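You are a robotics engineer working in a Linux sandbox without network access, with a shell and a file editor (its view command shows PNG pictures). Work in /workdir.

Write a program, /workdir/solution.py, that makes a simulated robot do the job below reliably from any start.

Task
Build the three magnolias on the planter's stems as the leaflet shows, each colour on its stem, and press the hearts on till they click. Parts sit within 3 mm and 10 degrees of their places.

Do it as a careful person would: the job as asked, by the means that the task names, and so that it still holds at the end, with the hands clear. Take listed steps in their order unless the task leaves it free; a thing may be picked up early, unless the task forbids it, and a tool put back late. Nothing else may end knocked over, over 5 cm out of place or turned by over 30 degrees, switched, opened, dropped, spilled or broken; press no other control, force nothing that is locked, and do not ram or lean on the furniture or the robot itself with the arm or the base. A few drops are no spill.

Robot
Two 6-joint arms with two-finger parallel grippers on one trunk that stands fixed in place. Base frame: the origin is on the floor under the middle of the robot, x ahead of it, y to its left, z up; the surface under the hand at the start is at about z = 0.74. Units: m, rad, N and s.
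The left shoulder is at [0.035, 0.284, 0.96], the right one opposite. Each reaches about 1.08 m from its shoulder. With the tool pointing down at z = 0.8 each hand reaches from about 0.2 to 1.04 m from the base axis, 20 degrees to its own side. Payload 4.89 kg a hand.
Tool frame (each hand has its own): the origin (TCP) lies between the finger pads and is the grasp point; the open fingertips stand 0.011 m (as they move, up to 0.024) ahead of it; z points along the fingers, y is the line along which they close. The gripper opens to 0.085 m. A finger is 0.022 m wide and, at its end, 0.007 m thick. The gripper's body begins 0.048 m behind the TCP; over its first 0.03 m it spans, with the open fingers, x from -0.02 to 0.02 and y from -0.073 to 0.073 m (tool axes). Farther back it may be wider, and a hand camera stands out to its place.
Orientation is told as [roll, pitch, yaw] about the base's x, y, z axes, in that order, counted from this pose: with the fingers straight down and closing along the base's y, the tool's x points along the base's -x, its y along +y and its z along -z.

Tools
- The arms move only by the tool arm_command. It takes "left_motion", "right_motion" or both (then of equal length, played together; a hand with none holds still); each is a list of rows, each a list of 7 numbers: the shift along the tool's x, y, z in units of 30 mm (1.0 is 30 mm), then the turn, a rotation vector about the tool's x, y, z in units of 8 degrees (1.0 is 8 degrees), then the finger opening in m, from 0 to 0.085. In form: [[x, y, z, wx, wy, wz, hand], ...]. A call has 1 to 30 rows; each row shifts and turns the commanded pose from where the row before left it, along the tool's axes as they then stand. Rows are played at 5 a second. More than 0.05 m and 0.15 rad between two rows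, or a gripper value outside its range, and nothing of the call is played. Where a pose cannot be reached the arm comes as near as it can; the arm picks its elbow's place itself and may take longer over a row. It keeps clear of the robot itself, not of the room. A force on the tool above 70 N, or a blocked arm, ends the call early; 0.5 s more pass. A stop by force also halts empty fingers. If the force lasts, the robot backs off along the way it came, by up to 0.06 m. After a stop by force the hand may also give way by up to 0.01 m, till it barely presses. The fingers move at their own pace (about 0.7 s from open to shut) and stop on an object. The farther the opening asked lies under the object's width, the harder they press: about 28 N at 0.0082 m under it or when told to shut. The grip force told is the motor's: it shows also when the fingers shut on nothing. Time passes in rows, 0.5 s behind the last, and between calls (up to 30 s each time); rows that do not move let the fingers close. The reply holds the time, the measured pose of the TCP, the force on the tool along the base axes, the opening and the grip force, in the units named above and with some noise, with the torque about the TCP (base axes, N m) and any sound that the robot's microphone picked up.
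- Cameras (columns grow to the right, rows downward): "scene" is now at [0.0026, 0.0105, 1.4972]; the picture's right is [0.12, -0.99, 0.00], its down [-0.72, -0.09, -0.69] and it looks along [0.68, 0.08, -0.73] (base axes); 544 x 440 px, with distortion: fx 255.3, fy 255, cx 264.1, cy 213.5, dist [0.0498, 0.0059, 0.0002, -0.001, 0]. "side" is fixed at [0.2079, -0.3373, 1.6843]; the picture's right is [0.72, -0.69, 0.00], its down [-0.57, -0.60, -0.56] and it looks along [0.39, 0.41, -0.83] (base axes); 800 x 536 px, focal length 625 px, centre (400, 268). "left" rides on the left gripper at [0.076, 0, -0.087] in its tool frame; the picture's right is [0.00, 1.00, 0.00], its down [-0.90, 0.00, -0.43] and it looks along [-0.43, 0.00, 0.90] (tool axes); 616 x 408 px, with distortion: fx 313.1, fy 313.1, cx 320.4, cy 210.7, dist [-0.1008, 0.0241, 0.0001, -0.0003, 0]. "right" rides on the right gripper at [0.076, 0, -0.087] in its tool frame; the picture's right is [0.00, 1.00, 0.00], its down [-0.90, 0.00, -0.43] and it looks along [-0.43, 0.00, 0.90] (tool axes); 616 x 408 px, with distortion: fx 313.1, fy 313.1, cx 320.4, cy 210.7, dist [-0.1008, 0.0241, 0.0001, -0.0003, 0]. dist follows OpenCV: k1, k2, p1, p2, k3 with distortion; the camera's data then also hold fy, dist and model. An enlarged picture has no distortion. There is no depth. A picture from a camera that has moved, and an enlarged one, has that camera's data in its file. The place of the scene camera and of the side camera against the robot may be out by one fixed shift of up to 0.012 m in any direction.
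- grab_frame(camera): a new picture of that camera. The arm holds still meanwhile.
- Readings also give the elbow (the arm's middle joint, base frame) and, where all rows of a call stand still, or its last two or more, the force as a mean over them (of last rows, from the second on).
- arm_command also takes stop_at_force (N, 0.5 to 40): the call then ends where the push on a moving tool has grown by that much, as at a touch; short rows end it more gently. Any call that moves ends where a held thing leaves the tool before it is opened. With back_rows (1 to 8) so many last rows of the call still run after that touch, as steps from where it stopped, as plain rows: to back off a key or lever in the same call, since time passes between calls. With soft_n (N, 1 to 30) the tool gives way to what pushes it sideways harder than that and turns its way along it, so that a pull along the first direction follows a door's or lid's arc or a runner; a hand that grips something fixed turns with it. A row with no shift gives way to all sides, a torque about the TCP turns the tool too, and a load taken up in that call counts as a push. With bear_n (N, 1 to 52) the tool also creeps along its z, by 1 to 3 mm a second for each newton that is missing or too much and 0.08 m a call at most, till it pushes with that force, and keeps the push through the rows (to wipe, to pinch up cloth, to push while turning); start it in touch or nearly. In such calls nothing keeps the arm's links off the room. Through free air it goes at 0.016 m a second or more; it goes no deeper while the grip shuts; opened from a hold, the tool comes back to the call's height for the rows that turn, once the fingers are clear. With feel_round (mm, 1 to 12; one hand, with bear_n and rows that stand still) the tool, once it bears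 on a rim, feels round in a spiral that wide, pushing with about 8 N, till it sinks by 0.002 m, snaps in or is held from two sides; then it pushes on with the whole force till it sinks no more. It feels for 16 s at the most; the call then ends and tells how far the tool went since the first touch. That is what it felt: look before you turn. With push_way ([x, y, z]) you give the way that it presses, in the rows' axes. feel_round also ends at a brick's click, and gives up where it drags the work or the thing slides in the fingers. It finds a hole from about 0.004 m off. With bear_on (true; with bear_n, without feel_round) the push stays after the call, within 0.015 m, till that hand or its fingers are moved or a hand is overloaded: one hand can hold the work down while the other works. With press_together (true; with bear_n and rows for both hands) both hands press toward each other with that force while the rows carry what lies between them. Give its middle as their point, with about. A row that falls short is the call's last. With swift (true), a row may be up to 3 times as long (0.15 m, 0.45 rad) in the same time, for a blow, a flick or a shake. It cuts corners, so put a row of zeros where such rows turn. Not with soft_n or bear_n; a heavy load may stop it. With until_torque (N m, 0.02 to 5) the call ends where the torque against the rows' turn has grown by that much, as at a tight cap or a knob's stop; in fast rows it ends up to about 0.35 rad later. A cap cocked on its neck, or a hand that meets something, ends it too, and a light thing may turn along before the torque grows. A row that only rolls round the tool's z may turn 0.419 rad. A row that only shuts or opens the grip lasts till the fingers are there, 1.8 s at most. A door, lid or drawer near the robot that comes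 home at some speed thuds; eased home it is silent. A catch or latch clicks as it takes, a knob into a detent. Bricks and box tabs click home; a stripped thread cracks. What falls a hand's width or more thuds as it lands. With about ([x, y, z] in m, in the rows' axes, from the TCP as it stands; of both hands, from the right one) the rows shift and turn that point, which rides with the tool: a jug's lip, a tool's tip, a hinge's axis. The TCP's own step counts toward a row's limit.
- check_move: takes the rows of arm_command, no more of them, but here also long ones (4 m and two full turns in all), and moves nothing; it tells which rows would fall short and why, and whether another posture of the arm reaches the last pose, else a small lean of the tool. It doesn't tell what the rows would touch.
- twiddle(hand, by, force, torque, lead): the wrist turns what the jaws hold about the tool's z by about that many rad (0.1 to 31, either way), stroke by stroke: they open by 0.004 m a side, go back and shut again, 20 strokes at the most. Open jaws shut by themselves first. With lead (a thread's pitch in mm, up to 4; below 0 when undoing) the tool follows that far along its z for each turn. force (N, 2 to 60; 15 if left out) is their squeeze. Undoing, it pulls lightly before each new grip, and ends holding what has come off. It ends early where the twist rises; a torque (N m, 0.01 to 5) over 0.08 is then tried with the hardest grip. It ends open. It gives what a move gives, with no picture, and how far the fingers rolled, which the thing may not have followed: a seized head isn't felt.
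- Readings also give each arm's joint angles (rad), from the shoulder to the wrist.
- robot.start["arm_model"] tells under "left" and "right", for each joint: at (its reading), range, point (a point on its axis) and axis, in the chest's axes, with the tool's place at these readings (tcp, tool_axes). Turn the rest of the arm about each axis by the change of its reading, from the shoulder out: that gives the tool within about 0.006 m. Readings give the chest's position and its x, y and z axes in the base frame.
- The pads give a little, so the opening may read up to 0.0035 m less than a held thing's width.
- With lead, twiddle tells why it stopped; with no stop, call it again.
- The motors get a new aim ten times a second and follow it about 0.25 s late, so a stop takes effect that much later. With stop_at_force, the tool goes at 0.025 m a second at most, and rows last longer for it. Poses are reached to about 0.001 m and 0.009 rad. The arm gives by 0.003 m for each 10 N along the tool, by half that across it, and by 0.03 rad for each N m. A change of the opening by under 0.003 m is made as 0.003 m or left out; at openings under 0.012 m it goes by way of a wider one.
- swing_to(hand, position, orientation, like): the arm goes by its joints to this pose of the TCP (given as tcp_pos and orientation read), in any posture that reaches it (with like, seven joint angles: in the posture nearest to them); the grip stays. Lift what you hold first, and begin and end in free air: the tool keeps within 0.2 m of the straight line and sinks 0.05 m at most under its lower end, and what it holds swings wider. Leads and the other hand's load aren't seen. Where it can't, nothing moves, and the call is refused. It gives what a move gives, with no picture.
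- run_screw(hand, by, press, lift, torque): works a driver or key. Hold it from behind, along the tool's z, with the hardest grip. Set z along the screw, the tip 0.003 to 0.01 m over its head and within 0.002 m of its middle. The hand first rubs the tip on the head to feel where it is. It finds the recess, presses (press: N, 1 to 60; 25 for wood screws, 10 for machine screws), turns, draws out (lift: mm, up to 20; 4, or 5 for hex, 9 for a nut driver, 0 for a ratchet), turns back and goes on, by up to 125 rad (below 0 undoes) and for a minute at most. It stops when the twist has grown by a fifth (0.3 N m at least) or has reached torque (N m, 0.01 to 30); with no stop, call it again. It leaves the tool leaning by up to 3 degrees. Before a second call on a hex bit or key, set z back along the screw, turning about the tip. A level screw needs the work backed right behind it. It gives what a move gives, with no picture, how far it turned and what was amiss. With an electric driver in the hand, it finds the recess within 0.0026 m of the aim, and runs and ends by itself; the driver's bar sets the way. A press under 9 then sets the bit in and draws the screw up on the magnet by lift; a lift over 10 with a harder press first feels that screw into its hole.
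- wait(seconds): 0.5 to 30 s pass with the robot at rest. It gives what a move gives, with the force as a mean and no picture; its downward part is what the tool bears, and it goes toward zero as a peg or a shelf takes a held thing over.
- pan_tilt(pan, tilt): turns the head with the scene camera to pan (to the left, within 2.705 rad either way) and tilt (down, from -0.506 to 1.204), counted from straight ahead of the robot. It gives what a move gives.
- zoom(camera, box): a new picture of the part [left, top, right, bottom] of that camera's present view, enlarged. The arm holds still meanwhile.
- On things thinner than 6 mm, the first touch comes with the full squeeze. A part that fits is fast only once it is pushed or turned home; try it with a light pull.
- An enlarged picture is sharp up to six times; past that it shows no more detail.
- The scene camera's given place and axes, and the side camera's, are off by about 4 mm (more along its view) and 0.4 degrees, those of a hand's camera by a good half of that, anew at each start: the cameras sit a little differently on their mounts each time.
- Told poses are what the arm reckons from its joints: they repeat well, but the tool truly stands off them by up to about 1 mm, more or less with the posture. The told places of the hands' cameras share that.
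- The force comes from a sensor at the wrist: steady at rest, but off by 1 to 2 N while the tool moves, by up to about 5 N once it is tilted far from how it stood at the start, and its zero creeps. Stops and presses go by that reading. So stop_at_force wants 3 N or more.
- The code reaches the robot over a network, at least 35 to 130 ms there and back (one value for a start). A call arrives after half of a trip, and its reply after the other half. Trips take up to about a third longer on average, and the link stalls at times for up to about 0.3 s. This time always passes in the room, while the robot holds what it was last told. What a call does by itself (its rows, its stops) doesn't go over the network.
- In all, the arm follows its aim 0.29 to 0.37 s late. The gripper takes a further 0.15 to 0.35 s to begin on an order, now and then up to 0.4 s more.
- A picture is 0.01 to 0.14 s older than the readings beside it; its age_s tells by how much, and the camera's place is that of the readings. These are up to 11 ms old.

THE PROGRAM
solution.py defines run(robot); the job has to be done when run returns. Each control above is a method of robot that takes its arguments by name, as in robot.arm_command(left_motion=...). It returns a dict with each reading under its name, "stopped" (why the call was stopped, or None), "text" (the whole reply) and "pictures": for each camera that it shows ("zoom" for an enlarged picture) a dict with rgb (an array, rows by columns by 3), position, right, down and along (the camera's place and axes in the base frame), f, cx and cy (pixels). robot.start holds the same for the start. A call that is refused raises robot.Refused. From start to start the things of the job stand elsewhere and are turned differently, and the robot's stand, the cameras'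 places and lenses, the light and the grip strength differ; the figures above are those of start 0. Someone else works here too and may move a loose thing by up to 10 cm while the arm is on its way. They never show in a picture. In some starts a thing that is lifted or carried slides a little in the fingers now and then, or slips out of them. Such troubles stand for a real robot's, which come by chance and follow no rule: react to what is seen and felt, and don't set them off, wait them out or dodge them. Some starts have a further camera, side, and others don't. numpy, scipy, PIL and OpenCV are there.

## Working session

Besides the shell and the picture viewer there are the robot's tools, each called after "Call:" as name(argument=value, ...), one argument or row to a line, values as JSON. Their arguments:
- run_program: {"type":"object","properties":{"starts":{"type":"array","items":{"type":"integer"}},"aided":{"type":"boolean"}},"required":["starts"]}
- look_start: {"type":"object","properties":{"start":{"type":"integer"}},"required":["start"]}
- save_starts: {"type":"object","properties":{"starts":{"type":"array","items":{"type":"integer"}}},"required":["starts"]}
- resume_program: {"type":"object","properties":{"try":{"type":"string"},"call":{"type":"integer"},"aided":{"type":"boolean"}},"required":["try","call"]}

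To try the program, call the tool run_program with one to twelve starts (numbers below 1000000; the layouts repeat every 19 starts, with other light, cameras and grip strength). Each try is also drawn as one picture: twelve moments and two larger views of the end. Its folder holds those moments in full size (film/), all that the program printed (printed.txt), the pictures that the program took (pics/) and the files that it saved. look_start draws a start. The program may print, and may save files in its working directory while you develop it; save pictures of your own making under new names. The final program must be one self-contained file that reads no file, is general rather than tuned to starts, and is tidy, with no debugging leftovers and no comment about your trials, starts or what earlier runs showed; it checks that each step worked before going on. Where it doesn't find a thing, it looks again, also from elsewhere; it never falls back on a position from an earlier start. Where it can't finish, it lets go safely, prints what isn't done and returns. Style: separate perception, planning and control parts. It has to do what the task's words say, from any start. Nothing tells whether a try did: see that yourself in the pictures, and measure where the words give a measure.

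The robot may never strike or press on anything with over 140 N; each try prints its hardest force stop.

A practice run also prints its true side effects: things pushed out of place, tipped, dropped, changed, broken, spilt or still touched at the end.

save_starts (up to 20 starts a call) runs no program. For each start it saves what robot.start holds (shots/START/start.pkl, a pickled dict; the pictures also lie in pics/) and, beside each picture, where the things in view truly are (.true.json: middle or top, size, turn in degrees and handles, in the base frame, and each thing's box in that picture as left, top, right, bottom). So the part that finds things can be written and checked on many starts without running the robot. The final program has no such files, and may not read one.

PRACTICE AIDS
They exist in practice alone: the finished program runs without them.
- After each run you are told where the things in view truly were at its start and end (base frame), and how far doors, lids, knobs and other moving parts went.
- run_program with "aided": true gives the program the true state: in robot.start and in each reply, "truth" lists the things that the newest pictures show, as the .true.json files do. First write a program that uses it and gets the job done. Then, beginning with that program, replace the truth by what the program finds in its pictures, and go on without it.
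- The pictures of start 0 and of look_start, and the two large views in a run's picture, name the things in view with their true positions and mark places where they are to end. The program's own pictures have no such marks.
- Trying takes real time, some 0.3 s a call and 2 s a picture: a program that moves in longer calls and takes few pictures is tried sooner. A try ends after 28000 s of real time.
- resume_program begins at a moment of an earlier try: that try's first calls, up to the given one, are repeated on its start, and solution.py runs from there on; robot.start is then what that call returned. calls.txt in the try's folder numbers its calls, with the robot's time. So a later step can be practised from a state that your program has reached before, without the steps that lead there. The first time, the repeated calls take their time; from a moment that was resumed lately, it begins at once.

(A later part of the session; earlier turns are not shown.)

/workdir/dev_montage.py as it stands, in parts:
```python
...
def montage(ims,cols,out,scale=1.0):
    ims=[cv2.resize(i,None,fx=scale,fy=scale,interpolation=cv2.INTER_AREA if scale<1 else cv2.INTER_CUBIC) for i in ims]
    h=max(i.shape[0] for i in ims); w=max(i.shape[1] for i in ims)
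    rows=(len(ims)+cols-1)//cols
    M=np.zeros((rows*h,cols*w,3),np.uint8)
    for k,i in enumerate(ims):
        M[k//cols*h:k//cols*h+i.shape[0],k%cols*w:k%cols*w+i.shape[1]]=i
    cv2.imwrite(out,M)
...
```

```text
truly, at the start (base frame, m): mirrored planter middle [0.658, 0.111, 0.847], turned -81.0 degrees; leaf trio middle [0.592, 0.533, 0.746], turned -57.0 degrees; large petal ring middle [0.53, -0.345, 0.751], turned -153.0 degrees; small petal ring middle [0.506, 0.27, 0.754], turned 89.0 degrees; leaf trio middle [0.719, -0.167, 0.746], turned -51.0 degrees; large petal ring middle [0.518, 0.108, 0.751], turned -1.0 degrees; small petal ring middle [0.73, -0.362, 0.754], turned -133.0 degrees; leaf trio middle [0.704, 0.366, 0.746], turned 1.0 degrees; large petal ring middle [0.785, 0.514, 0.751], turned -30.0 degrees; small petal ring middle [0.516, -0.108, 0.754], turned 108.0 degrees; flower heart middle [0.766, 0.039, 0.748], turned -81.0 degrees; flower heart middle [0.48, -0.199, 0.748], turned -91.0 degrees; flower heart middle [0.438, 0.014, 0.748], turned -34.0 degrees; magnolia leaflet middle [0.933, 0.094, 0.873], turned -98.0 degrees
truly, at the end (base frame, m): mirrored planter middle [0.658, 0.111, 0.847], turned -81.0 degrees; leaf trio middle [0.592, 0.533, 0.746], turned -57.0 degrees; large petal ring middle [0.53, -0.345, 0.751], turned -153.0 degrees; small petal ring middle [0.506, 0.27, 0.754], turned 89.0 degrees; leaf trio middle [0.719, -0.167, 0.746], turned -51.0 degrees; large petal ring middle [0.518, 0.108, 0.751], turned -1.0 degrees; small petal ring middle [0.73, -0.362, 0.754], turned -133.0 degrees; leaf trio middle [0.704, 0.366, 0.746], turned 1.0 degrees; large petal ring middle [0.785, 0.514, 0.751], turned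 -30.0 degrees; small petal ring middle [0.516, -0.108, 0.754], turned 108.0 degrees; flower heart middle [0.766, 0.039, 0.748], turned -81.0 degrees; flower heart middle [0.48, -0.199, 0.748], turned -91.0 degrees; flower heart middle [0.438, 0.014, 0.748], turned -34.0 degrees; magnolia leaflet middle [0.933, 0.094, 0.873], turned -98.0 degrees; rhinestone trim spool middle [1.0, -0.35, 0.768], turned -90.0 degrees; taper candle middle [0.715, 0.748, 0.798], turned -90.0 degrees
: -90.0, 'tilt': 0, 'foot_top_z': [0.74, 0.775]}]
right go [ 0.79 -0.18  1.1 ] -> [ 0.7904 -0.1798  1.1009] [0.  0.1 0. ] F [-0.6, -0.5, 0.7] gap 0.0852 0.0  
TRUTH [{'name': 'mirrored planter', 'centre': [0.658, 0.111, 0.847], 'size': [0.32, 0.08, 0.214], 'yaw': -81.0, 'tilt': 0, 'foot_top_z': [0.74, 0.954]}, {'name': 'leaf trio', 'centre': [0.592, 0.533, 0.746], 'size': [0.092, 0.101, 0.012], 'yaw': -57.0, 'tilt': 0, 'foot_top_z': [0.74, 0.752]}, {'name': 'large petal ring', 'centre': [0.53, -0.345, 0.751], 'size': [0.106, 0.096, 0.023], 'yaw': -153.0, 'tilt': 0, 'foot_top_z': [0.74, 0.763]}, {'name': 'small petal ring', 'centre': [0.506, 0.27, 0.754], 'size': [0.073, 0.075, 0.029], 'yaw': 89.0, 'tilt': 0, 'foot_top_z': [0.74, 0.769]}, {'name': 'leaf trio', 'centre': [0.719, -0.167, 0.746], 'size': [0.092, 0.101, 0.012], 'yaw': -51.0, 'tilt': 0, 'foot_top_z': [0.74, 0.752]}, {'name': 'large petal ring', 'centre': [0.518, 0.108, 0.751], 'size': [0.106, 0.096, 0.023], 'yaw': -1.0, 'tilt': 0, 'foot_top_z': [0.74, 0.763]}, {'name': 'small petal ring', 'centre': [0.73, -0.362, 0.754], 'size': [0.073, 0.075, 0.029], 'yaw': -133.0, 'tilt': 0, 'foot_top_z': [0.74, 0.769]}, {'name': 'leaf trio', 'centre': [0.704, 0.366, 0.746], 'size': [0.092, 0.101, 0.012], 'yaw': 1.0, 'tilt': 0, 'foot_top_z': [0.74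, 0.752]}, {'name': 'large petal ring', 'centre': [0.785, 0.514, 0.751], 'size': [0.106, 0.096, 0.023], 'yaw': -30.0, 'tilt': 0, 'foot_top_z': [0.74, 0.763]}, {'name': 'small petal ring', 'centre': [0.516, -0.108, 0.754], 'size': [0.073, 0.075, 0.029], 'yaw': 108.0, 'tilt': 0, 'foot_top_z': [0.74, 0.769]}, {'name': 'flower heart', 'centre': [0.766, 0.039, 0.748], 'size': [0.016, 0.016, 0.022], 'yaw': -81.0, 'tilt': 90, 'foot_top_z': [0.74, 0.756]}, {'name': 'flower heart', 'centre': [0.48, -0.199, 0.748], 'size': [0.016, 0.016, 0.022], 'yaw': -91.0, 'tilt': 90, 'foot_top_z': [0.74, 0.756]}, {'name': 'flower heart', 'centre': [0.438, 0.014, 0.748], 'size': [0.016, 0.016, 0.022], 'yaw': -34.0, 'tilt': 90, 'foot_top_z': [0.74, 0.756]}, {'name': 'magnolia leaflet', 'centre': [0.933, 0.094, 0.873], 'size': [0.42, 0.193, 0.265], 'yaw': -98.0, 'tilt': 0, 'foot_top_z': [0.74, 1.005]}, {'name': 'rhinestone trim spool', 'centre': [1.0, -0.35, 0.768], 'size': [0.084, 0.084, 0.056], 'yaw': -90.0, 'tilt': 0, 'foot_top_z': [0.74, 0.796]}, {'name': 'taper candle', 'centre': [0.715, 0.748, 0.798], 'size': [0.021, 0.021, 0.106], 'yaw': -90.0, 'tilt': 0, 'foot_top_z': [0.745, 0.851]}]

start 31: the program ran to its end; ended at 18 s after 14 calls; force stops 0; side effects: none; picture: runs/008_start31/film.png
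truly, at the start (base frame, m): mirrored planter middle [0.767, 0.219, 0.847], turned -91.0 degrees; leaf trio middle [0.563, 0.48, 0.746], turned -80.0 degrees; large petal ring middle [0.573, -0.246, 0.751], turned 45.0 degrees; small petal ring middle [0.653, 0.076, 0.754], turned -106.0 degrees; leaf trio middle [0.76, -0.104, 0.746], turned -26.0 degrees; large petal ring middle [0.558, 0.229, 0.751], turned 83.0 degrees; small petal ring middle [0.838, -0.241, 0.754], turned -145.0 degrees; leaf trio middle [0.889, 0.442, 0.746], turned 11.0 degrees; large petal ring middle [0.791, 0.645, 0.751], turned -73.0 degrees; small petal ring middle [0.535, -0.047, 0.754], turned 176.0 degrees; flower heart middle [0.488, 0.11, 0.748], turned 74.0 degrees; flower heart middle [0.841, 0.316, 0.748], turned -140.0 degrees; flower heart middle [0.597, -0.12, 0.748], turned -143.0 degrees
truly, at the end (base frame, m): mirrored planter middle [0.767, 0.219, 0.847], turned -91.0 degrees; leaf trio middle [0.563, 0.48, 0.746], turned -80.0 degrees; large petal ring middle [0.573, -0.246, 0.751], turned 45.0 degrees; small petal ring middle [0.653, 0.076, 0.754], turned -106.0 degrees; leaf trio middle [0.76, -0.104, 0.746], turned -26.0 degrees; large petal ring middle [0.558, 0.229, 0.751], turned 83.0 degrees; small petal ring middle [0.838, -0.241, 0.754], turned -145.0 degrees; leaf trio middle [0.889, 0.442, 0.746], turned 11.0 degrees; large petal ring middle [0.791, 0.645, 0.751], turned -73.0 degrees; small petal ring middle [0.535, -0.047, 0.754], turned 176.0 degrees; flower heart middle [0.488, 0.11, 0.748], turned 74.0 degrees; flower heart middle [0.841, 0.316, 0.748], turned -140.0 degrees; flower heart middle [0.597, -0.12, 0.748], turned -143.0 degrees;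 rhinestone trim spool middle [1.05, -0.25, 0.768], turned -90.0 degrees
74.0, 'tilt': 90, 'foot_top_z': [0.74, 0.756]}, {'name': 'flower heart', 'centre': [0.841, 0.316, 0.748], 'size': [0.016, 0.016, 0.022], 'yaw': -140.0, 'tilt': 90, 'foot_top_z': [0.74, 0.756]}, {'name': 'flower heart', 'centre': [0.597, -0.12, 0.748], 'size': [0.016, 0.016, 0.022], 'yaw': -143.0, 'tilt': 90, 'foot_top_z': [0.74, 0.756]}]
right go [ 0.79 -0.18  1.1 ] -> [ 0.7901 -0.1796  1.1007] [0.  0.1 0. ] F [-0.7, 0.3, 0.4] gap 0.0851 0.1  
TRUTH [{'name': 'mirrored planter', 'centre': [0.767, 0.219, 0.847], 'size': [0.32, 0.08, 0.214], 'yaw': -91.0, 'tilt': 0, 'foot_top_z': [0.74, 0.954]}, {'name': 'leaf trio', 'centre': [0.563, 0.48, 0.746], 'size': [0.092, 0.101, 0.012], 'yaw': -80.0, 'tilt': 0, 'foot_top_z': [0.74, 0.752]}, {'name': 'large petal ring', 'centre': [0.573, -0.246, 0.751], 'size': [0.106, 0.096, 0.023], 'yaw': 45.0, 'tilt': 0, 'foot_top_z': [0.74, 0.763]}, {'name': 'small petal ring', 'centre': [0.653, 0.076, 0.754], 'size': [0.073, 0.075, 0.029], 'yaw': -106.0, 'tilt': 0, 'foot_top_z': [0.74, 0.769]}, {'name': 'leaf trio', 'centre': [0.76, -0.104, 0.746], 'size': [0.092, 0.101, 0.012], 'yaw': -26.0, 'tilt': 0, 'foot_top_z': [0.74, 0.752]}, {'name': 'large petal ring', 'centre': [0.558, 0.229, 0.751], 'size': [0.106, 0.096, 0.023], 'yaw': 83.0, 'tilt': 0, 'foot_top_z': [0.74, 0.763]}, {'name': 'small petal ring', 'centre': [0.838, -0.241, 0.754], 'size': [0.073, 0.075, 0.029], 'yaw': -145.0, 'tilt': 0, 'foot_top_z': [0.74, 0.769]}, {'name': 'leaf trio', 'centre': [0.889, 0.442, 0.746], 'size': [0.092, 0.101, 0.012], 'yaw': 11.0, 'tilt': 0, 'foot_top_z': [0.74, 0.752]}, {'name': 'large petal ring', 'centre': [0.791, 0.645, 0.751], 'size': [0.106, 0.096, 0.023], 'yaw': -73.0, 'tilt':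 0, 'foot_top_z': [0.74, 0.763]}, {'name': 'small petal ring', 'centre': [0.535, -0.047, 0.754], 'size': [0.073, 0.075, 0.029], 'yaw': 176.0, 'tilt': 0, 'foot_top_z': [0.74, 0.769]}, {'name': 'flower heart', 'centre': [0.488, 0.11, 0.748], 'size': [0.016, 0.016, 0.022], 'yaw': 74.0, 'tilt': 90, 'foot_top_z': [0.74, 0.756]}, {'name': 'flower heart', 'centre': [0.841, 0.316, 0.748], 'size': [0.016, 0.016, 0.022], 'yaw': -140.0, 'tilt': 90, 'foot_top_z': [0.74, 0.756]}, {'name': 'flower heart', 'centre': [0.597, -0.12, 0.748], 'size': [0.016, 0.016, 0.022], 'yaw': -143.0, 'tilt': 90, 'foot_top_z': [0.74, 0.756]}, {'name': 'rhinestone trim spool', 'centre': [1.05, -0.25, 0.768], 'size': [0.084, 0.084, 0.056], 'yaw': -90.0, 'tilt': 0, 'foot_top_z': [0.74, 0.796]}]
```

```bash
cd /workdir; ls runs
```

```text
002_start0
003_start0
004_start0
005_start0
006_start0
007_start0
008_start20
008_start21
008_start22
008_start23
008_start24
008_start25
008_start26
008_start27
008_start28
008_start29
008_start30
008_start31
```

```bash
cd /workdir; ls; ls runs src v | head -80; cat src/a_head.py src/c_geom.py src/e_kin.py
```

```text
dev_montage.py
devlib.py
e1.py
e2.py
e3.py
e4.py
e5.py
e6.py
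mk.sh
pics
runs
shots
solution.py
src
start0
v
runs:
002_start0
003_start0
004_start0
005_start0
006_start0
007_start0
008_start20
008_start21
008_start22
008_start23
008_start24
008_start25
008_start26
008_start27
008_start28
008_start29
008_start30
008_start31

src:
a_head.py
c_geom.py
e_kin.py

v:
a.png
b.png
"""Build three magnolias on the planter's stems, as the leaflet shows.

The file has five parts: the kit's data, geometry, perception, planning and control; the job
at the end puts them together. Lengths are in metres, angles in radians, places in the base frame.
"""
from dataclasses import dataclass, field

import cv2
import numpy as np
from scipy import ndimage
from scipy.spatial.transform import Rotation

MM = 0.001
DEG = np.pi / 180
UP = np.array([0.0, 0.0, 1.0])

# ======================================================================================
# Geometry
# ======================================================================================
# A tool pose is six numbers: the TCP, a lean (a level rotation vector) and a yaw. The yaw is not
# wrapped, so that poses can be interpolated without crossing the wrist's stop.

FINGERS_DOWN = np.diag([-1.0, 1.0, -1.0])


def heading(angle):
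    return np.array([np.cos(angle), np.sin(angle), 0.0])


def wrap(angle, period=2 * np.pi):
    return (angle + period / 2) % period - period / 2


def unit(vector):
    return vector / np.linalg.norm(vector, axis=-1, keepdims=True)


def spacing(a, b):
    """Level distance between two places."""
    return float(np.hypot(a[0] - b[0], a[1] - b[1]))


def turn_about_z(angle):
    return Rotation.from_rotvec(np.multiply.outer(angle, UP)).as_matrix()


def tool_axes(pose):
    """The tool's axes, as the columns of a matrix, for one pose or for many."""
    pose = np.asarray(pose)
    lean = np.stack([pose[..., 3], pose[..., 4], 0 * pose[..., 3]], -1)
    return Rotation.from_rotvec(lean).as_matrix() @ turn_about_z(pose[..., 5]) @ FINGERS_DOWN


def pose_of(tcp, axes, near_yaw):
    """The pose with these tool axes whose yaw lies nearest to near_yaw."""
    hinge = np.cross(-UP, axes[:, 2])
    lean = hinge / np.sinc(np.arccos(np.clip(-axes[2, 2], -1, 1)) / np.pi)
    level = Rotation.from_rotvec(-lean).as_matrix() @ axes @ FINGERS_DOWN
    return np.r_[tcp, lean[:2], near_yaw + wrap(np.arctan2(level[1, 0], level[0, 0]) - near_yaw)]


def pose_at(point, yaw, pitch=0.0, in_tool=(0, 0, 0), roll=0.0):
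    """The pose that brings the tool's point in_tool to point.

    A negative pitch points the fingers along the yaw's heading; the camera then lies behind them.
    """
    lean = pitch * heading(yaw + np.pi / 2) + roll * heading(yaw)
    pose = np.r_[point, lean[:2], yaw]
    pose[:3] -= tool_axes(pose) @ np.asarray(in_tool)
    return pose


def shifted(pose, shift):
    return np.r_[pose[:3] + shift, pose[3:]]


def between(waypoints, step, turn):
    """Poses along straight legs through the waypoints, at most step and turn apart."""
    poses = []
    for a, b in zip(waypoints[:-1], waypoints[1:]):
        change = b - a
        turned = np.linalg.norm(change[3:5]) + abs(change[5])
        count = int(np.ceil(max(np.linalg.norm(change[:3]) / step, turned / turn, 1)))
        poses.extend(a + change * k / count for k in range(1, count + 1))
    return np.array(poses)


class View:
    """A picture together with its camera."""

    def __init__(self, picture, correction=(0, 0, 0)):
        self.rgb = picture["rgb"]
        self.position = np.asarray(picture["position"], float) + correction
        self.axes = np.array([picture["right"], picture["down"], picture["along"]], float)
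        self.focal = np.array([picture["f"], picture.get("fy") or picture["f"]])
        self.centre = np.array([picture["cx"], picture["cy"]])
        distortion = picture.get("dist")
        self.distortion = np.zeros(5) if distortion is None else np.asarray(distortion, float)
        self.size = np.array(self.rgb.shape[1::-1])

    def project(self, points):
        """Pixels (column, row) of points; those that the lens cannot see land far outside."""
        local = (np.asarray(points) - self.position) @ self.axes.T
        flat = local[..., :2] / np.maximum(local[..., 2:], 1e-3)
        x, y = np.clip(flat[..., 0], -2, 2), np.clip(flat[..., 1], -2, 2)
        k1, k2, p1, p2, k3 = self.distortion
        r2 = x * x + y * y
        radial = 1 + r2 * (k1 + r2 * (k2 + r2 * k3))
        bent = np.stack([x * radial + 2 * p1 * x * y + p2 * (r2 + 2 * x * x),
                         y * radial + p1 * (r2 + 2 * y * y) + 2 * p2 * x * y], -1)
        return bent * self.focal + self.centre

    def ray(self, pixel):
        flat = cv2.undistortPoints(((np.asarray(pixel, float) - self.centre) / self.focal).reshape(1, 1, 2),
                                   np.eye(3), self.distortion).ravel()
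        return unit(np.r_[flat, 1.0] @ self.axes)

    def on_level(self, pixel, height):
        """The point at this height that the pixel shows."""
        ray = self.ray(pixel)
        return self.position + ray * (height - self.position[2]) / ray[2]

    def inside(self, pixels, margin=0):
        return np.all((pixels >= margin) & (pixels <= self.size - 1 - margin), axis=-1)

    def scale_at(self, point):
        """Pixels per metre at the point's distance."""
        return self.focal[0] / ((np.asarray(point) - self.position) @ self.axes[2])


class Reach:
    """One arm's inverse kinematics, in the elbow-up posture that it starts in."""

    ELBOW_RESERVE = 5 * MM
    WRIST_RANGE = 166 * DEG

    def __init__(self, model, chest):
        points, side = np.array(model["point"]) + chest, np.array(model["axis"][1])
        planar = points - np.outer(points @ side, side)
        tcp, fingers = np.array(model["tcp"]) + chest, np.array(model["tool_axes"][2])
        self.shoulder = np.r_[points[0, :2], points[1, 2]]
        self.upper_arm = np.linalg.norm(planar[3] - planar[1])
        self.forearm = np.linalg.norm(planar[4] - planar[3])
        self.offset = (points[5] - points[0]) @ side
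        self.wrist_link = abs((points[6] - points[5]) @ model["axis"][5])
        self.tool_length = (tcp - points[5]) @ fingers

    def bearing(self, points):
        """Heading of the arm's plane when the wrist is over these points."""
        level = np.asarray(points)[..., :2] - self.shoulder[:2]
        radius = np.maximum(np.linalg.norm(level, axis=-1), 2 * abs(self.offset))
        return np.arctan2(level[..., 1], level[..., 0]) - np.arcsin(self.offset / radius)

    def solve(self, poses, axes):
        """For many poses: the reach to spare (below zero: out of reach), and the joints' places."""
        fingers = axes[:, :, 2]
        wrist = poses[:, :3] - self.tool_length * fingers
        bearing = self.bearing(wrist)
        side = np.stack([-np.sin(bearing), np.cos(bearing), 0 * bearing], 1)
        link = unit(np.cross(fingers, side))
        knuckle = wrist - self.wrist_link * link
        forearm_end = knuckle - self.offset * side
        span = np.linalg.norm(forearm_end - self.shoulder, axis=1)
        along = (forearm_end - self.shoulder) / span[:, None]
        ahead = (span ** 2 + self.upper_arm ** 2 - self.forearm ** 2) / (2 * span)
        rise = np.sqrt(np.maximum(self.upper_arm ** 2 - ahead ** 2, 0))
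        elbow = self.shoulder + ahead[:, None] * along + rise[:, None] * np.cross(along, side)
        roll = np.arctan2(-np.sum(axes[:, :, 1] * link, 1), -np.sum(axes[:, :, 0] * link, 1))
        roll = poses[:, 5] - bearing + wrap(roll - poses[:, 5] + bearing)
        usable = (abs(roll) < self.WRIST_RANGE) & (abs(np.sum(fingers * side, 1)) < 0.85) & (span > 0.28)
        spare = np.where(usable, self.upper_arm + self.forearm - self.ELBOW_RESERVE - span, -1.0)
        return spare, (wrist, knuckle, forearm_end, elbow)
```

```bash
cd /workdir; cat devlib.py; cat dev_montage.py; cat mk.sh; ls runs/008_start20 runs/008_start20/pics; head -c 1500 runs/008_start20/printed.txt
```

```text
import numpy as np, cv2, time, pickle
from scipy.spatial.transform import Rotation as Rot
R0=np.diag([-1.,1.,-1.])
def rmat(o): return Rot.from_euler('xyz',o).as_matrix()@R0
def rpy(R): return Rot.from_matrix(R@R0.T).as_euler('xyz')
def down(yaw=0,pitch=0,roll=0): return rmat([roll,pitch,yaw])
class Arm:
    def __init__(s,robot,name):
        s.r=robot;s.n=name;s.last=robot.start
        s.p=np.array(robot.start[name+'_tcp_pos']);s.R=rmat(robot.start[name+'_orientation']);s.g=min(0.085,robot.start[name+'_finger_gap'])
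    def meas(s): return np.array(s.last[s.n+'_tcp_pos']),rmat(s.last[s.n+'_orientation'])
    def rows(s,p,R,g,step=0.045,turn=0.14):
        p=np.array(p,float)
        rv=Rot.from_matrix(s.R.T@R).as_rotvec()
        n=int(max(1,np.ceil(np.linalg.norm(p-s.p)/step),np.ceil(np.linalg.norm(rv)/turn)))
        out=[];Rc=s.R
        for i in range(n):
            out.append([*(Rc.T@(p-s.p)/n/0.03),*(rv/n/np.radians(8)),g])
            Rc=Rc@Rot.from_rotvec(rv/n).as_matrix()
        return [[float(v) for v in r] for r in out]
    def go(s,p=None,R=None,g=None,step=0.045,turn=0.14,hold=0,**kw):
        p=s.p if p is None else np.array(p,float);R=s.R if R is None else R;g=s.g if g is None else g
        rows=s.rows(p,R,g,step,turn)+[[0,0,0,0,0,0,g]]*hold
        for i in range(0,len(rows),30):
            s.last=s.r.arm_command(**{s.n+'_motion':rows[i:i+30]},**kw)
            if s.last['stopped']: break
        s.g=g
        if s.last['stopped'] or kw: s.p,s.R=s.meas()
        else: s.p,s.R=p,R
        pm,Rm=s.meas()
        print(s.n,'go',np.round(p,4),'->',pm,np.round(np.degrees(rpy(Rm)),1),'F',s.last[s.n+'_ft_force'],'gap',s.last[s.n+'_finger_gap'],s.last[s.n+'_gripper_force'],s.last['stopped'] or '', s.last.get('sound',''))
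        return s.last
    def pic(s): return s.r.grab_frame(camera=s.n)['pictures'][s.n]
def project(c,P):
    P=np.atleast_2d(P)-c['position']
    x=P@c['right'];y=P@c['down'];z=P@c['along']
    x=x/z;y=y/z
    if 'dist' in c and c['dist'] is not None:
        k1,k2,p1,p2,k3=c['dist'];r2=x*x+y*y;k=1+k1*r2+k2*r2*r2+k3*r2**3
        x,y=x*k+2*p1*x*y+p2*(r2+2*x*x),y*k+p1*(r2+2*y*y)+2*p2*x*y
    return np.stack([c['f']*x+c['cx'],c.get('fy',c['f'])*y+c['cy']],1)
CAMP=np.array([0.076,0,-0.087]);CAMR=np.array([[0,1,0],[-0.9023,0,-0.4312],[-0.4312,0,0.9023]]).T
def look_pose(target,dist,yaw,elev):
    """tool pose whose camera looks at target from dist, heading yaw, looking down by elev"""
    pitch=-(np.pi/2-elev-np.radians(25.5))
    R=Rot.from_euler('z',yaw).as_matrix()@Rot.from_euler('y',pitch).as_matrix()@R0
    cam=np.array(target)-dist*(R@CAMR[:,2])
    return cam-R@CAMP,R
def zoom_at(robot,arm,P,mag=6,cam=None):
    p,R=arm.meas()
    c=dict(robot.start['pictures'][arm.n]); c['position']=p+R@CAMP; M=R@CAMR; c['right'],c['down'],c['along']=M.T
    u=project(c,P)[0]; H,W=c['rgb'].shape[:2]
    w,h=W/mag/2,H/mag/2
    u=np.clip(u,[w,h],[W-w,H-h])
    r=robot.zoom(camera=arm.n,box=[float(u[0]-w),float(u[1]-h),float(u[0]+w),float(u[1]+h)])
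    return r['pictures']['zoom']
def ray(c,u):
    x=(u[0]-c['cx'])/c['f'];y=(u[1]-c['cy'])/c.get('fy',c['f'])
    d=np.array(c['along'])+x*np.array(c['right'])+y*np.array(c['down'])
    return d/np.linalg.norm(d)
def triang(cs,us):
    A=0;b=0
    for c,u in zip(cs,us):
        d=ray(c,u);M=np.eye(3)-np.outer(d,d);A=A+M;b=b+M@np.array(c['position'])
    return np.linalg.solve(A,b)
def loadpic(path):
    import json
    c={k:(np.array(v) if isinstance(v,list) else v) for k,v in json.load(open(path[:-4]+'.json')).items()}
    c['rgb']=cv2.imread(path)[...,::-1].copy()
    return c
def show(r,names=('leaf','ring','heart','planter'),near=None):
    for t in r.get('truth',[]):
        if any(n in t['name'] for n in names) and (near is None or np.linalg.norm(np.array(t['centre'][:2])-near[:2])<0.04):
            print('   T',t['name'],t['centre'],t['yaw'],t['tilt'],t['foot_top_z'])
def extra(r):
    return [l for l in r['text'].split('\n') if not l.startswith(('left_','right_','chest','head','clock','left joints','right joints'))]
def fine(A,p,R=None,tol=0.00015,n=4,g=None):
    p=np.array(p,float);R=A.R if R is None else R
    A.go(p,R,g)
    for i in range(n):
        pm,Rm=A.meas();e=p-pm
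        if np.linalg.norm(e)<tol:break
        rv=Rot.from_matrix(Rm.T@R).as_rotvec()
        A.last=A.r.arm_command(**{A.n+'_motion':[[*map(float,Rm.T@e/0.03),*map(float,rv/np.radians(8)),A.g]]})
        print('    fine',np.round(e*1000,1),'->',np.round((p-A.meas()[0])*1000,1))
import sys,cv2,numpy as np
def montage(ims,cols,out,scale=1.0):
    ims=[cv2.resize(i,None,fx=scale,fy=scale,interpolation=cv2.INTER_AREA if scale<1 else cv2.INTER_CUBIC) for i in ims]
    h=max(i.shape[0] for i in ims); w=max(i.shape[1] for i in ims)
    rows=(len(ims)+cols-1)//cols
    M=np.zeros((rows*h,cols*w,3),np.uint8)
    for k,i in enumerate(ims):
        M[k//cols*h:k//cols*h+i.shape[0],k%cols*w:k%cols*w+i.shape[1]]=i
    cv2.imwrite(out,M)
if __name__=='__main__':
    montage([cv2.imread(p) for p in sys.argv[4:]],int(sys.argv[2]),sys.argv[1],float(sys.argv[3]))
#!/bin/sh
cat devlib.py "$1" > solution.py
runs/008_start20:
calls.txt
film
film.png
pics
printed.txt
solution.py

runs/008_start20/pics:
000_left.json
000_left.png
000_right.json
000_right.png
000_scene.json
000_scene.png
000_side.json
000_side.png
005_left.json
005_left.png
007_left.json
007_left.png
010_left.json
010_left.png
012_left.json
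012_left.png
014_right.json
014_right.png
017_right.json
017_right.png
left go [0.6386 0.4    1.1   ] -> [0.6385 0.3999 1.0998] [0. 0. 0.] F [0.1, 0.6, -0.4] gap 0.0853 0.0  
right go [ 0.45 -0.55  1.1 ] -> [ 0.4499 -0.5499  1.1003] [ 0.2 -0.1  0. ] F [-0.4, 0.1, -0.1] gap 0.0853 0.0  
left go [0.52 0.18 1.1 ] -> [0.5194 0.1797 1.0996] [ 0.2 -0.1  0. ] F [0.0, 0.8, 0.1] gap 0.0853 0.2  
TRUTH [{'name': 'mirrored planter', 'centre': [0.848, 0.165, 0.847], 'size': [0.32, 0.08, 0.214], 'yaw': -95.0, 'tilt': 0, 'foot_top_z': [0.74, 0.954]}, {'name': 'leaf trio', 'centre': [0.649, 0.558, 0.746], 'size': [0.092, 0.101, 0.012], 'yaw': -73.0, 'tilt': 0, 'foot_top_z': [0.74, 0.752]}, {'name': 'large petal ring', 'centre': [0.622, -0.283, 0.751], 'size': [0.106, 0.096, 0.023], 'yaw': -108.0, 'tilt': 0, 'foot_top_z': [0.74, 0.763]}, {'name': 'small petal ring', 'centre': [0.674, 0.234, 0.754], 'size': [0.073, 0.075, 0.029], 'yaw': 62.0, 'tilt': 0, 'foot_top_z': [0.74, 0.769]}, {'name': 'leaf trio', 'centre': [0.752, -0.082, 0.746], 'size': [0.092, 0.101, 0.012], 'yaw': -38.0, 'tilt': 0, 'foot_top_z': [0.74, 0.752]}, {'name': 'large petal ring', 'centre': [0.67, 0.377, 0.751], 'size': [0.106, 0.096, 0.023], 'yaw': -50.0, 'tilt': 0, 'foot_top_z': [0.74, 0.763]}, {'name': 'small petal ring', 'centre': [0.768, -0.307, 0.754], 'size': [0.073, 0.075, 0.029], 'yaw': -124.0, 'tilt': 0, 'foot_top_z': [0.74, 0.769]}, {'name': 'leaf trio', 'centre': [0.842, 0.438, 0.746], 'size': [0.092, 0.101, 0.012], 'yaw': 25.0, 'tilt': 0, 'foot_top_z': [0.74, 0.752]}, {'name': 'l
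```

View /workdir/start0/pics/000_scene.png

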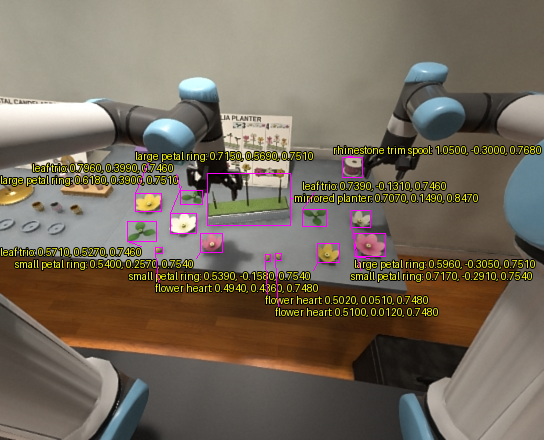

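```bash
cd /workdir; python dev_montage.py v/a.png 2 1.0 runs/008_start22/pics/0{12,10,05,07,14,17}*.png; cat runs/008_start22/pics/005_left.json
```

```text
{"position": [0.4439, 0.1799, 1.1868], "right": [0.0004, 1.0, 0.001], "down": [0.9016, -0.0008, 0.4326], "along": [0.4326, 0.0007, -0.9016], "f": 313.1, "cx": 320.4, "cy": 210.7, "fy": 313.1, "dist": [-0.1008, 0.0241, 0.0001, -0.0003, 0], "model": "radial", "age_s": 0.051}[ WARN:0@0.039] global loadsave.cpp:275 findDecoder imread_('runs/008_start22/pics/014*.png'): can't open/read file: check file path/integrity
Traceback (most recent call last):
  File "/workdir/dev_montage.py", line 11, in <module>
    montage([cv2.imread(p) for p in sys.argv[4:]],int(sys.argv[2]),sys.argv[1],float(sys.argv[3]))
    ~~~~~~~^^^^^^^^^^^^^^^^^^^^^^^^^^^^^^^^^^^^^^^^^^^^^^^^^^^^^^^^^^^^^^^^^^^^^^^^^^^^^^^^^^^^^^^
  File "/workdir/dev_montage.py", line 3, in montage
    ims=[cv2.resize(i,None,fx=scale,fy=scale,interpolation=cv2.INTER_AREA if scale<1 else cv2.INTER_CUBIC) for i in ims]
         ~~~~~~~~~~^^^^^^^^^^^^^^^^^^^^^^^^^^^^^^^^^^^^^^^^^^^^^^^^^^^^^^^^^^^^^^^^^^^^^^^^^^^^^^^^^^^^^^^
cv2.error: OpenCV(4.12.0) /io/opencv/modules/imgproc/src/resize.cpp:4208: error: (-215:Assertion failed) !ssize.empty() in function 'resize'
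```

View /workdir/v/a.png

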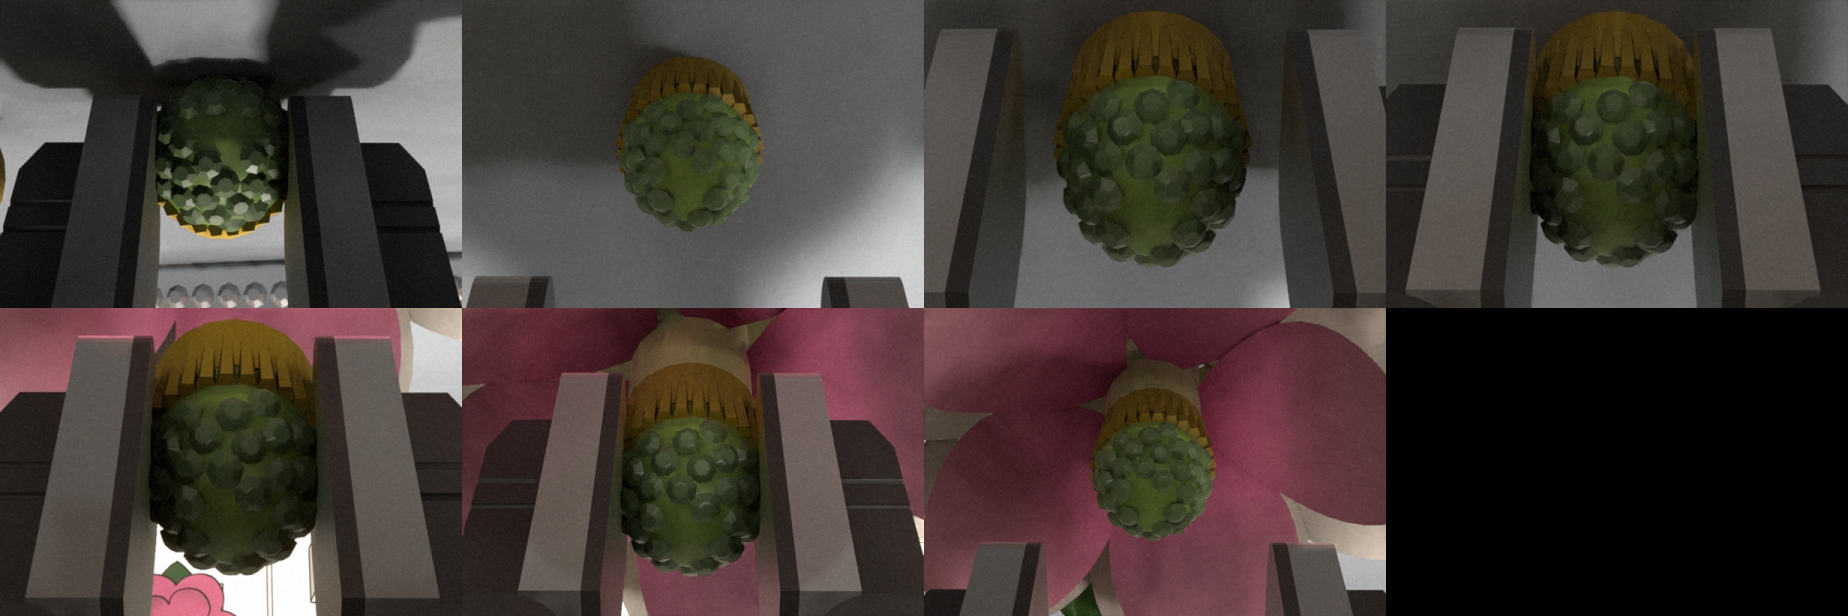

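```bash
cd /workdir; ls runs/008_start22/pics/*.png; python - <<'E'
import glob,cv2
from dev_montage import montage
f=[p for p in sorted(glob.glob('runs/008_start22/pics/*.png')) if '000_' not in p]
ims=[cv2.imread(p)[::-1,::-1] for p in f]
montage([ims[i] for i in (2,1,5,3,0,4)],3,'v/a.png',1.0)
E
```

```text
runs/008_start22/pics/000_left.png
runs/008_start22/pics/000_right.png
runs/008_start22/pics/000_scene.png
runs/008_start22/pics/000_side.png
runs/008_start22/pics/005_left.png
runs/008_start22/pics/007_left.png
runs/008_start22/pics/010_left.png
runs/008_start22/pics/012_left.png
runs/008_start22/pics/015_right.png
runs/008_start22/pics/017_right.png
```

View /workdir/v/a.png

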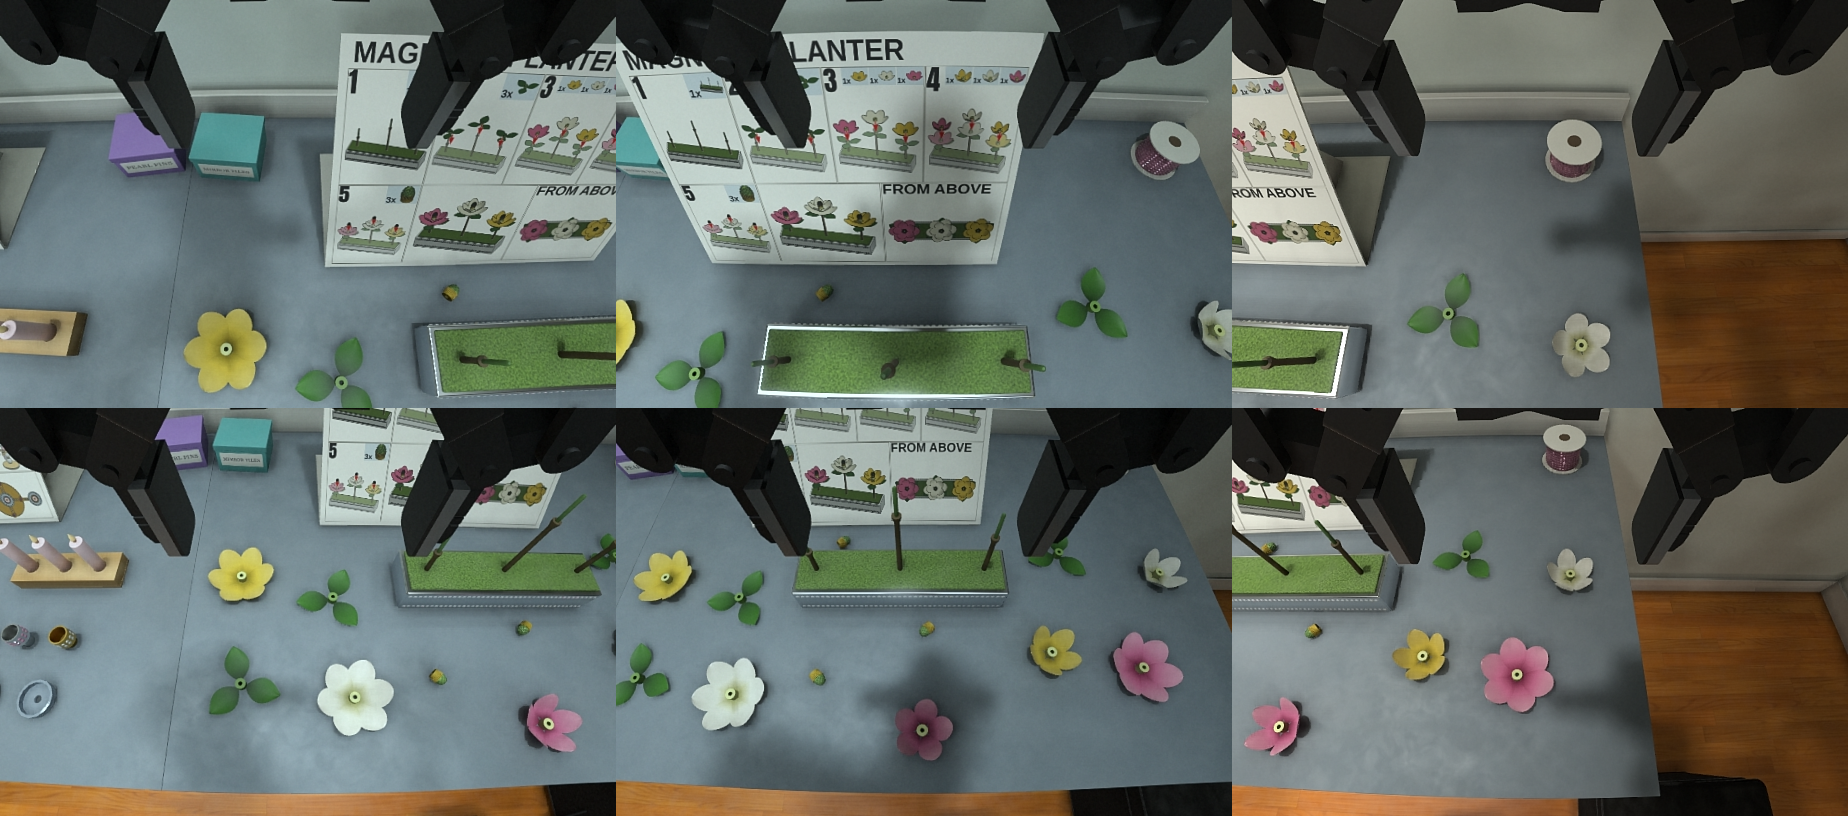

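```bash
cd /workdir; ls runs/002_start0/pics/*.png | tr '\n' ' '; python dev_montage.py v/a.png 3 1.0 runs/002_start0/pics/0{10,18,26,14,22,30}*.png
```

```text
runs/002_start0/pics/000_left.png runs/002_start0/pics/000_right.png runs/002_start0/pics/000_scene.png runs/002_start0/pics/000_side.png runs/002_start0/pics/001_zoom.png runs/002_start0/pics/003_left.png runs/002_start0/pics/004_zoom.png runs/002_start0/pics/005_zoom.png runs/002_start0/pics/006_zoom.png runs/002_start0/pics/007_zoom.png runs/002_start0/pics/009_right.png runs/002_start0/pics/010_zoom.png runs/002_start0/pics/013_right.png runs/002_start0/pics/014_zoom.png runs/002_start0/pics/017_right.png runs/002_start0/pics/018_zoom.png runs/002_start0/pics/021_right.png runs/002_start0/pics/022_zoom.png runs/002_start0/pics/025_right.png runs/002_start0/pics/026_zoom.png runs/002_start0/pics/029_right.png runs/002_start0/pics/030_zoom.png runs/002_start0/pics/035_right.png runs/002_start0/pics/036_zoom.png runs/002_start0/pics/039_right.png runs/002_start0/pics/040_zoom.png 
```

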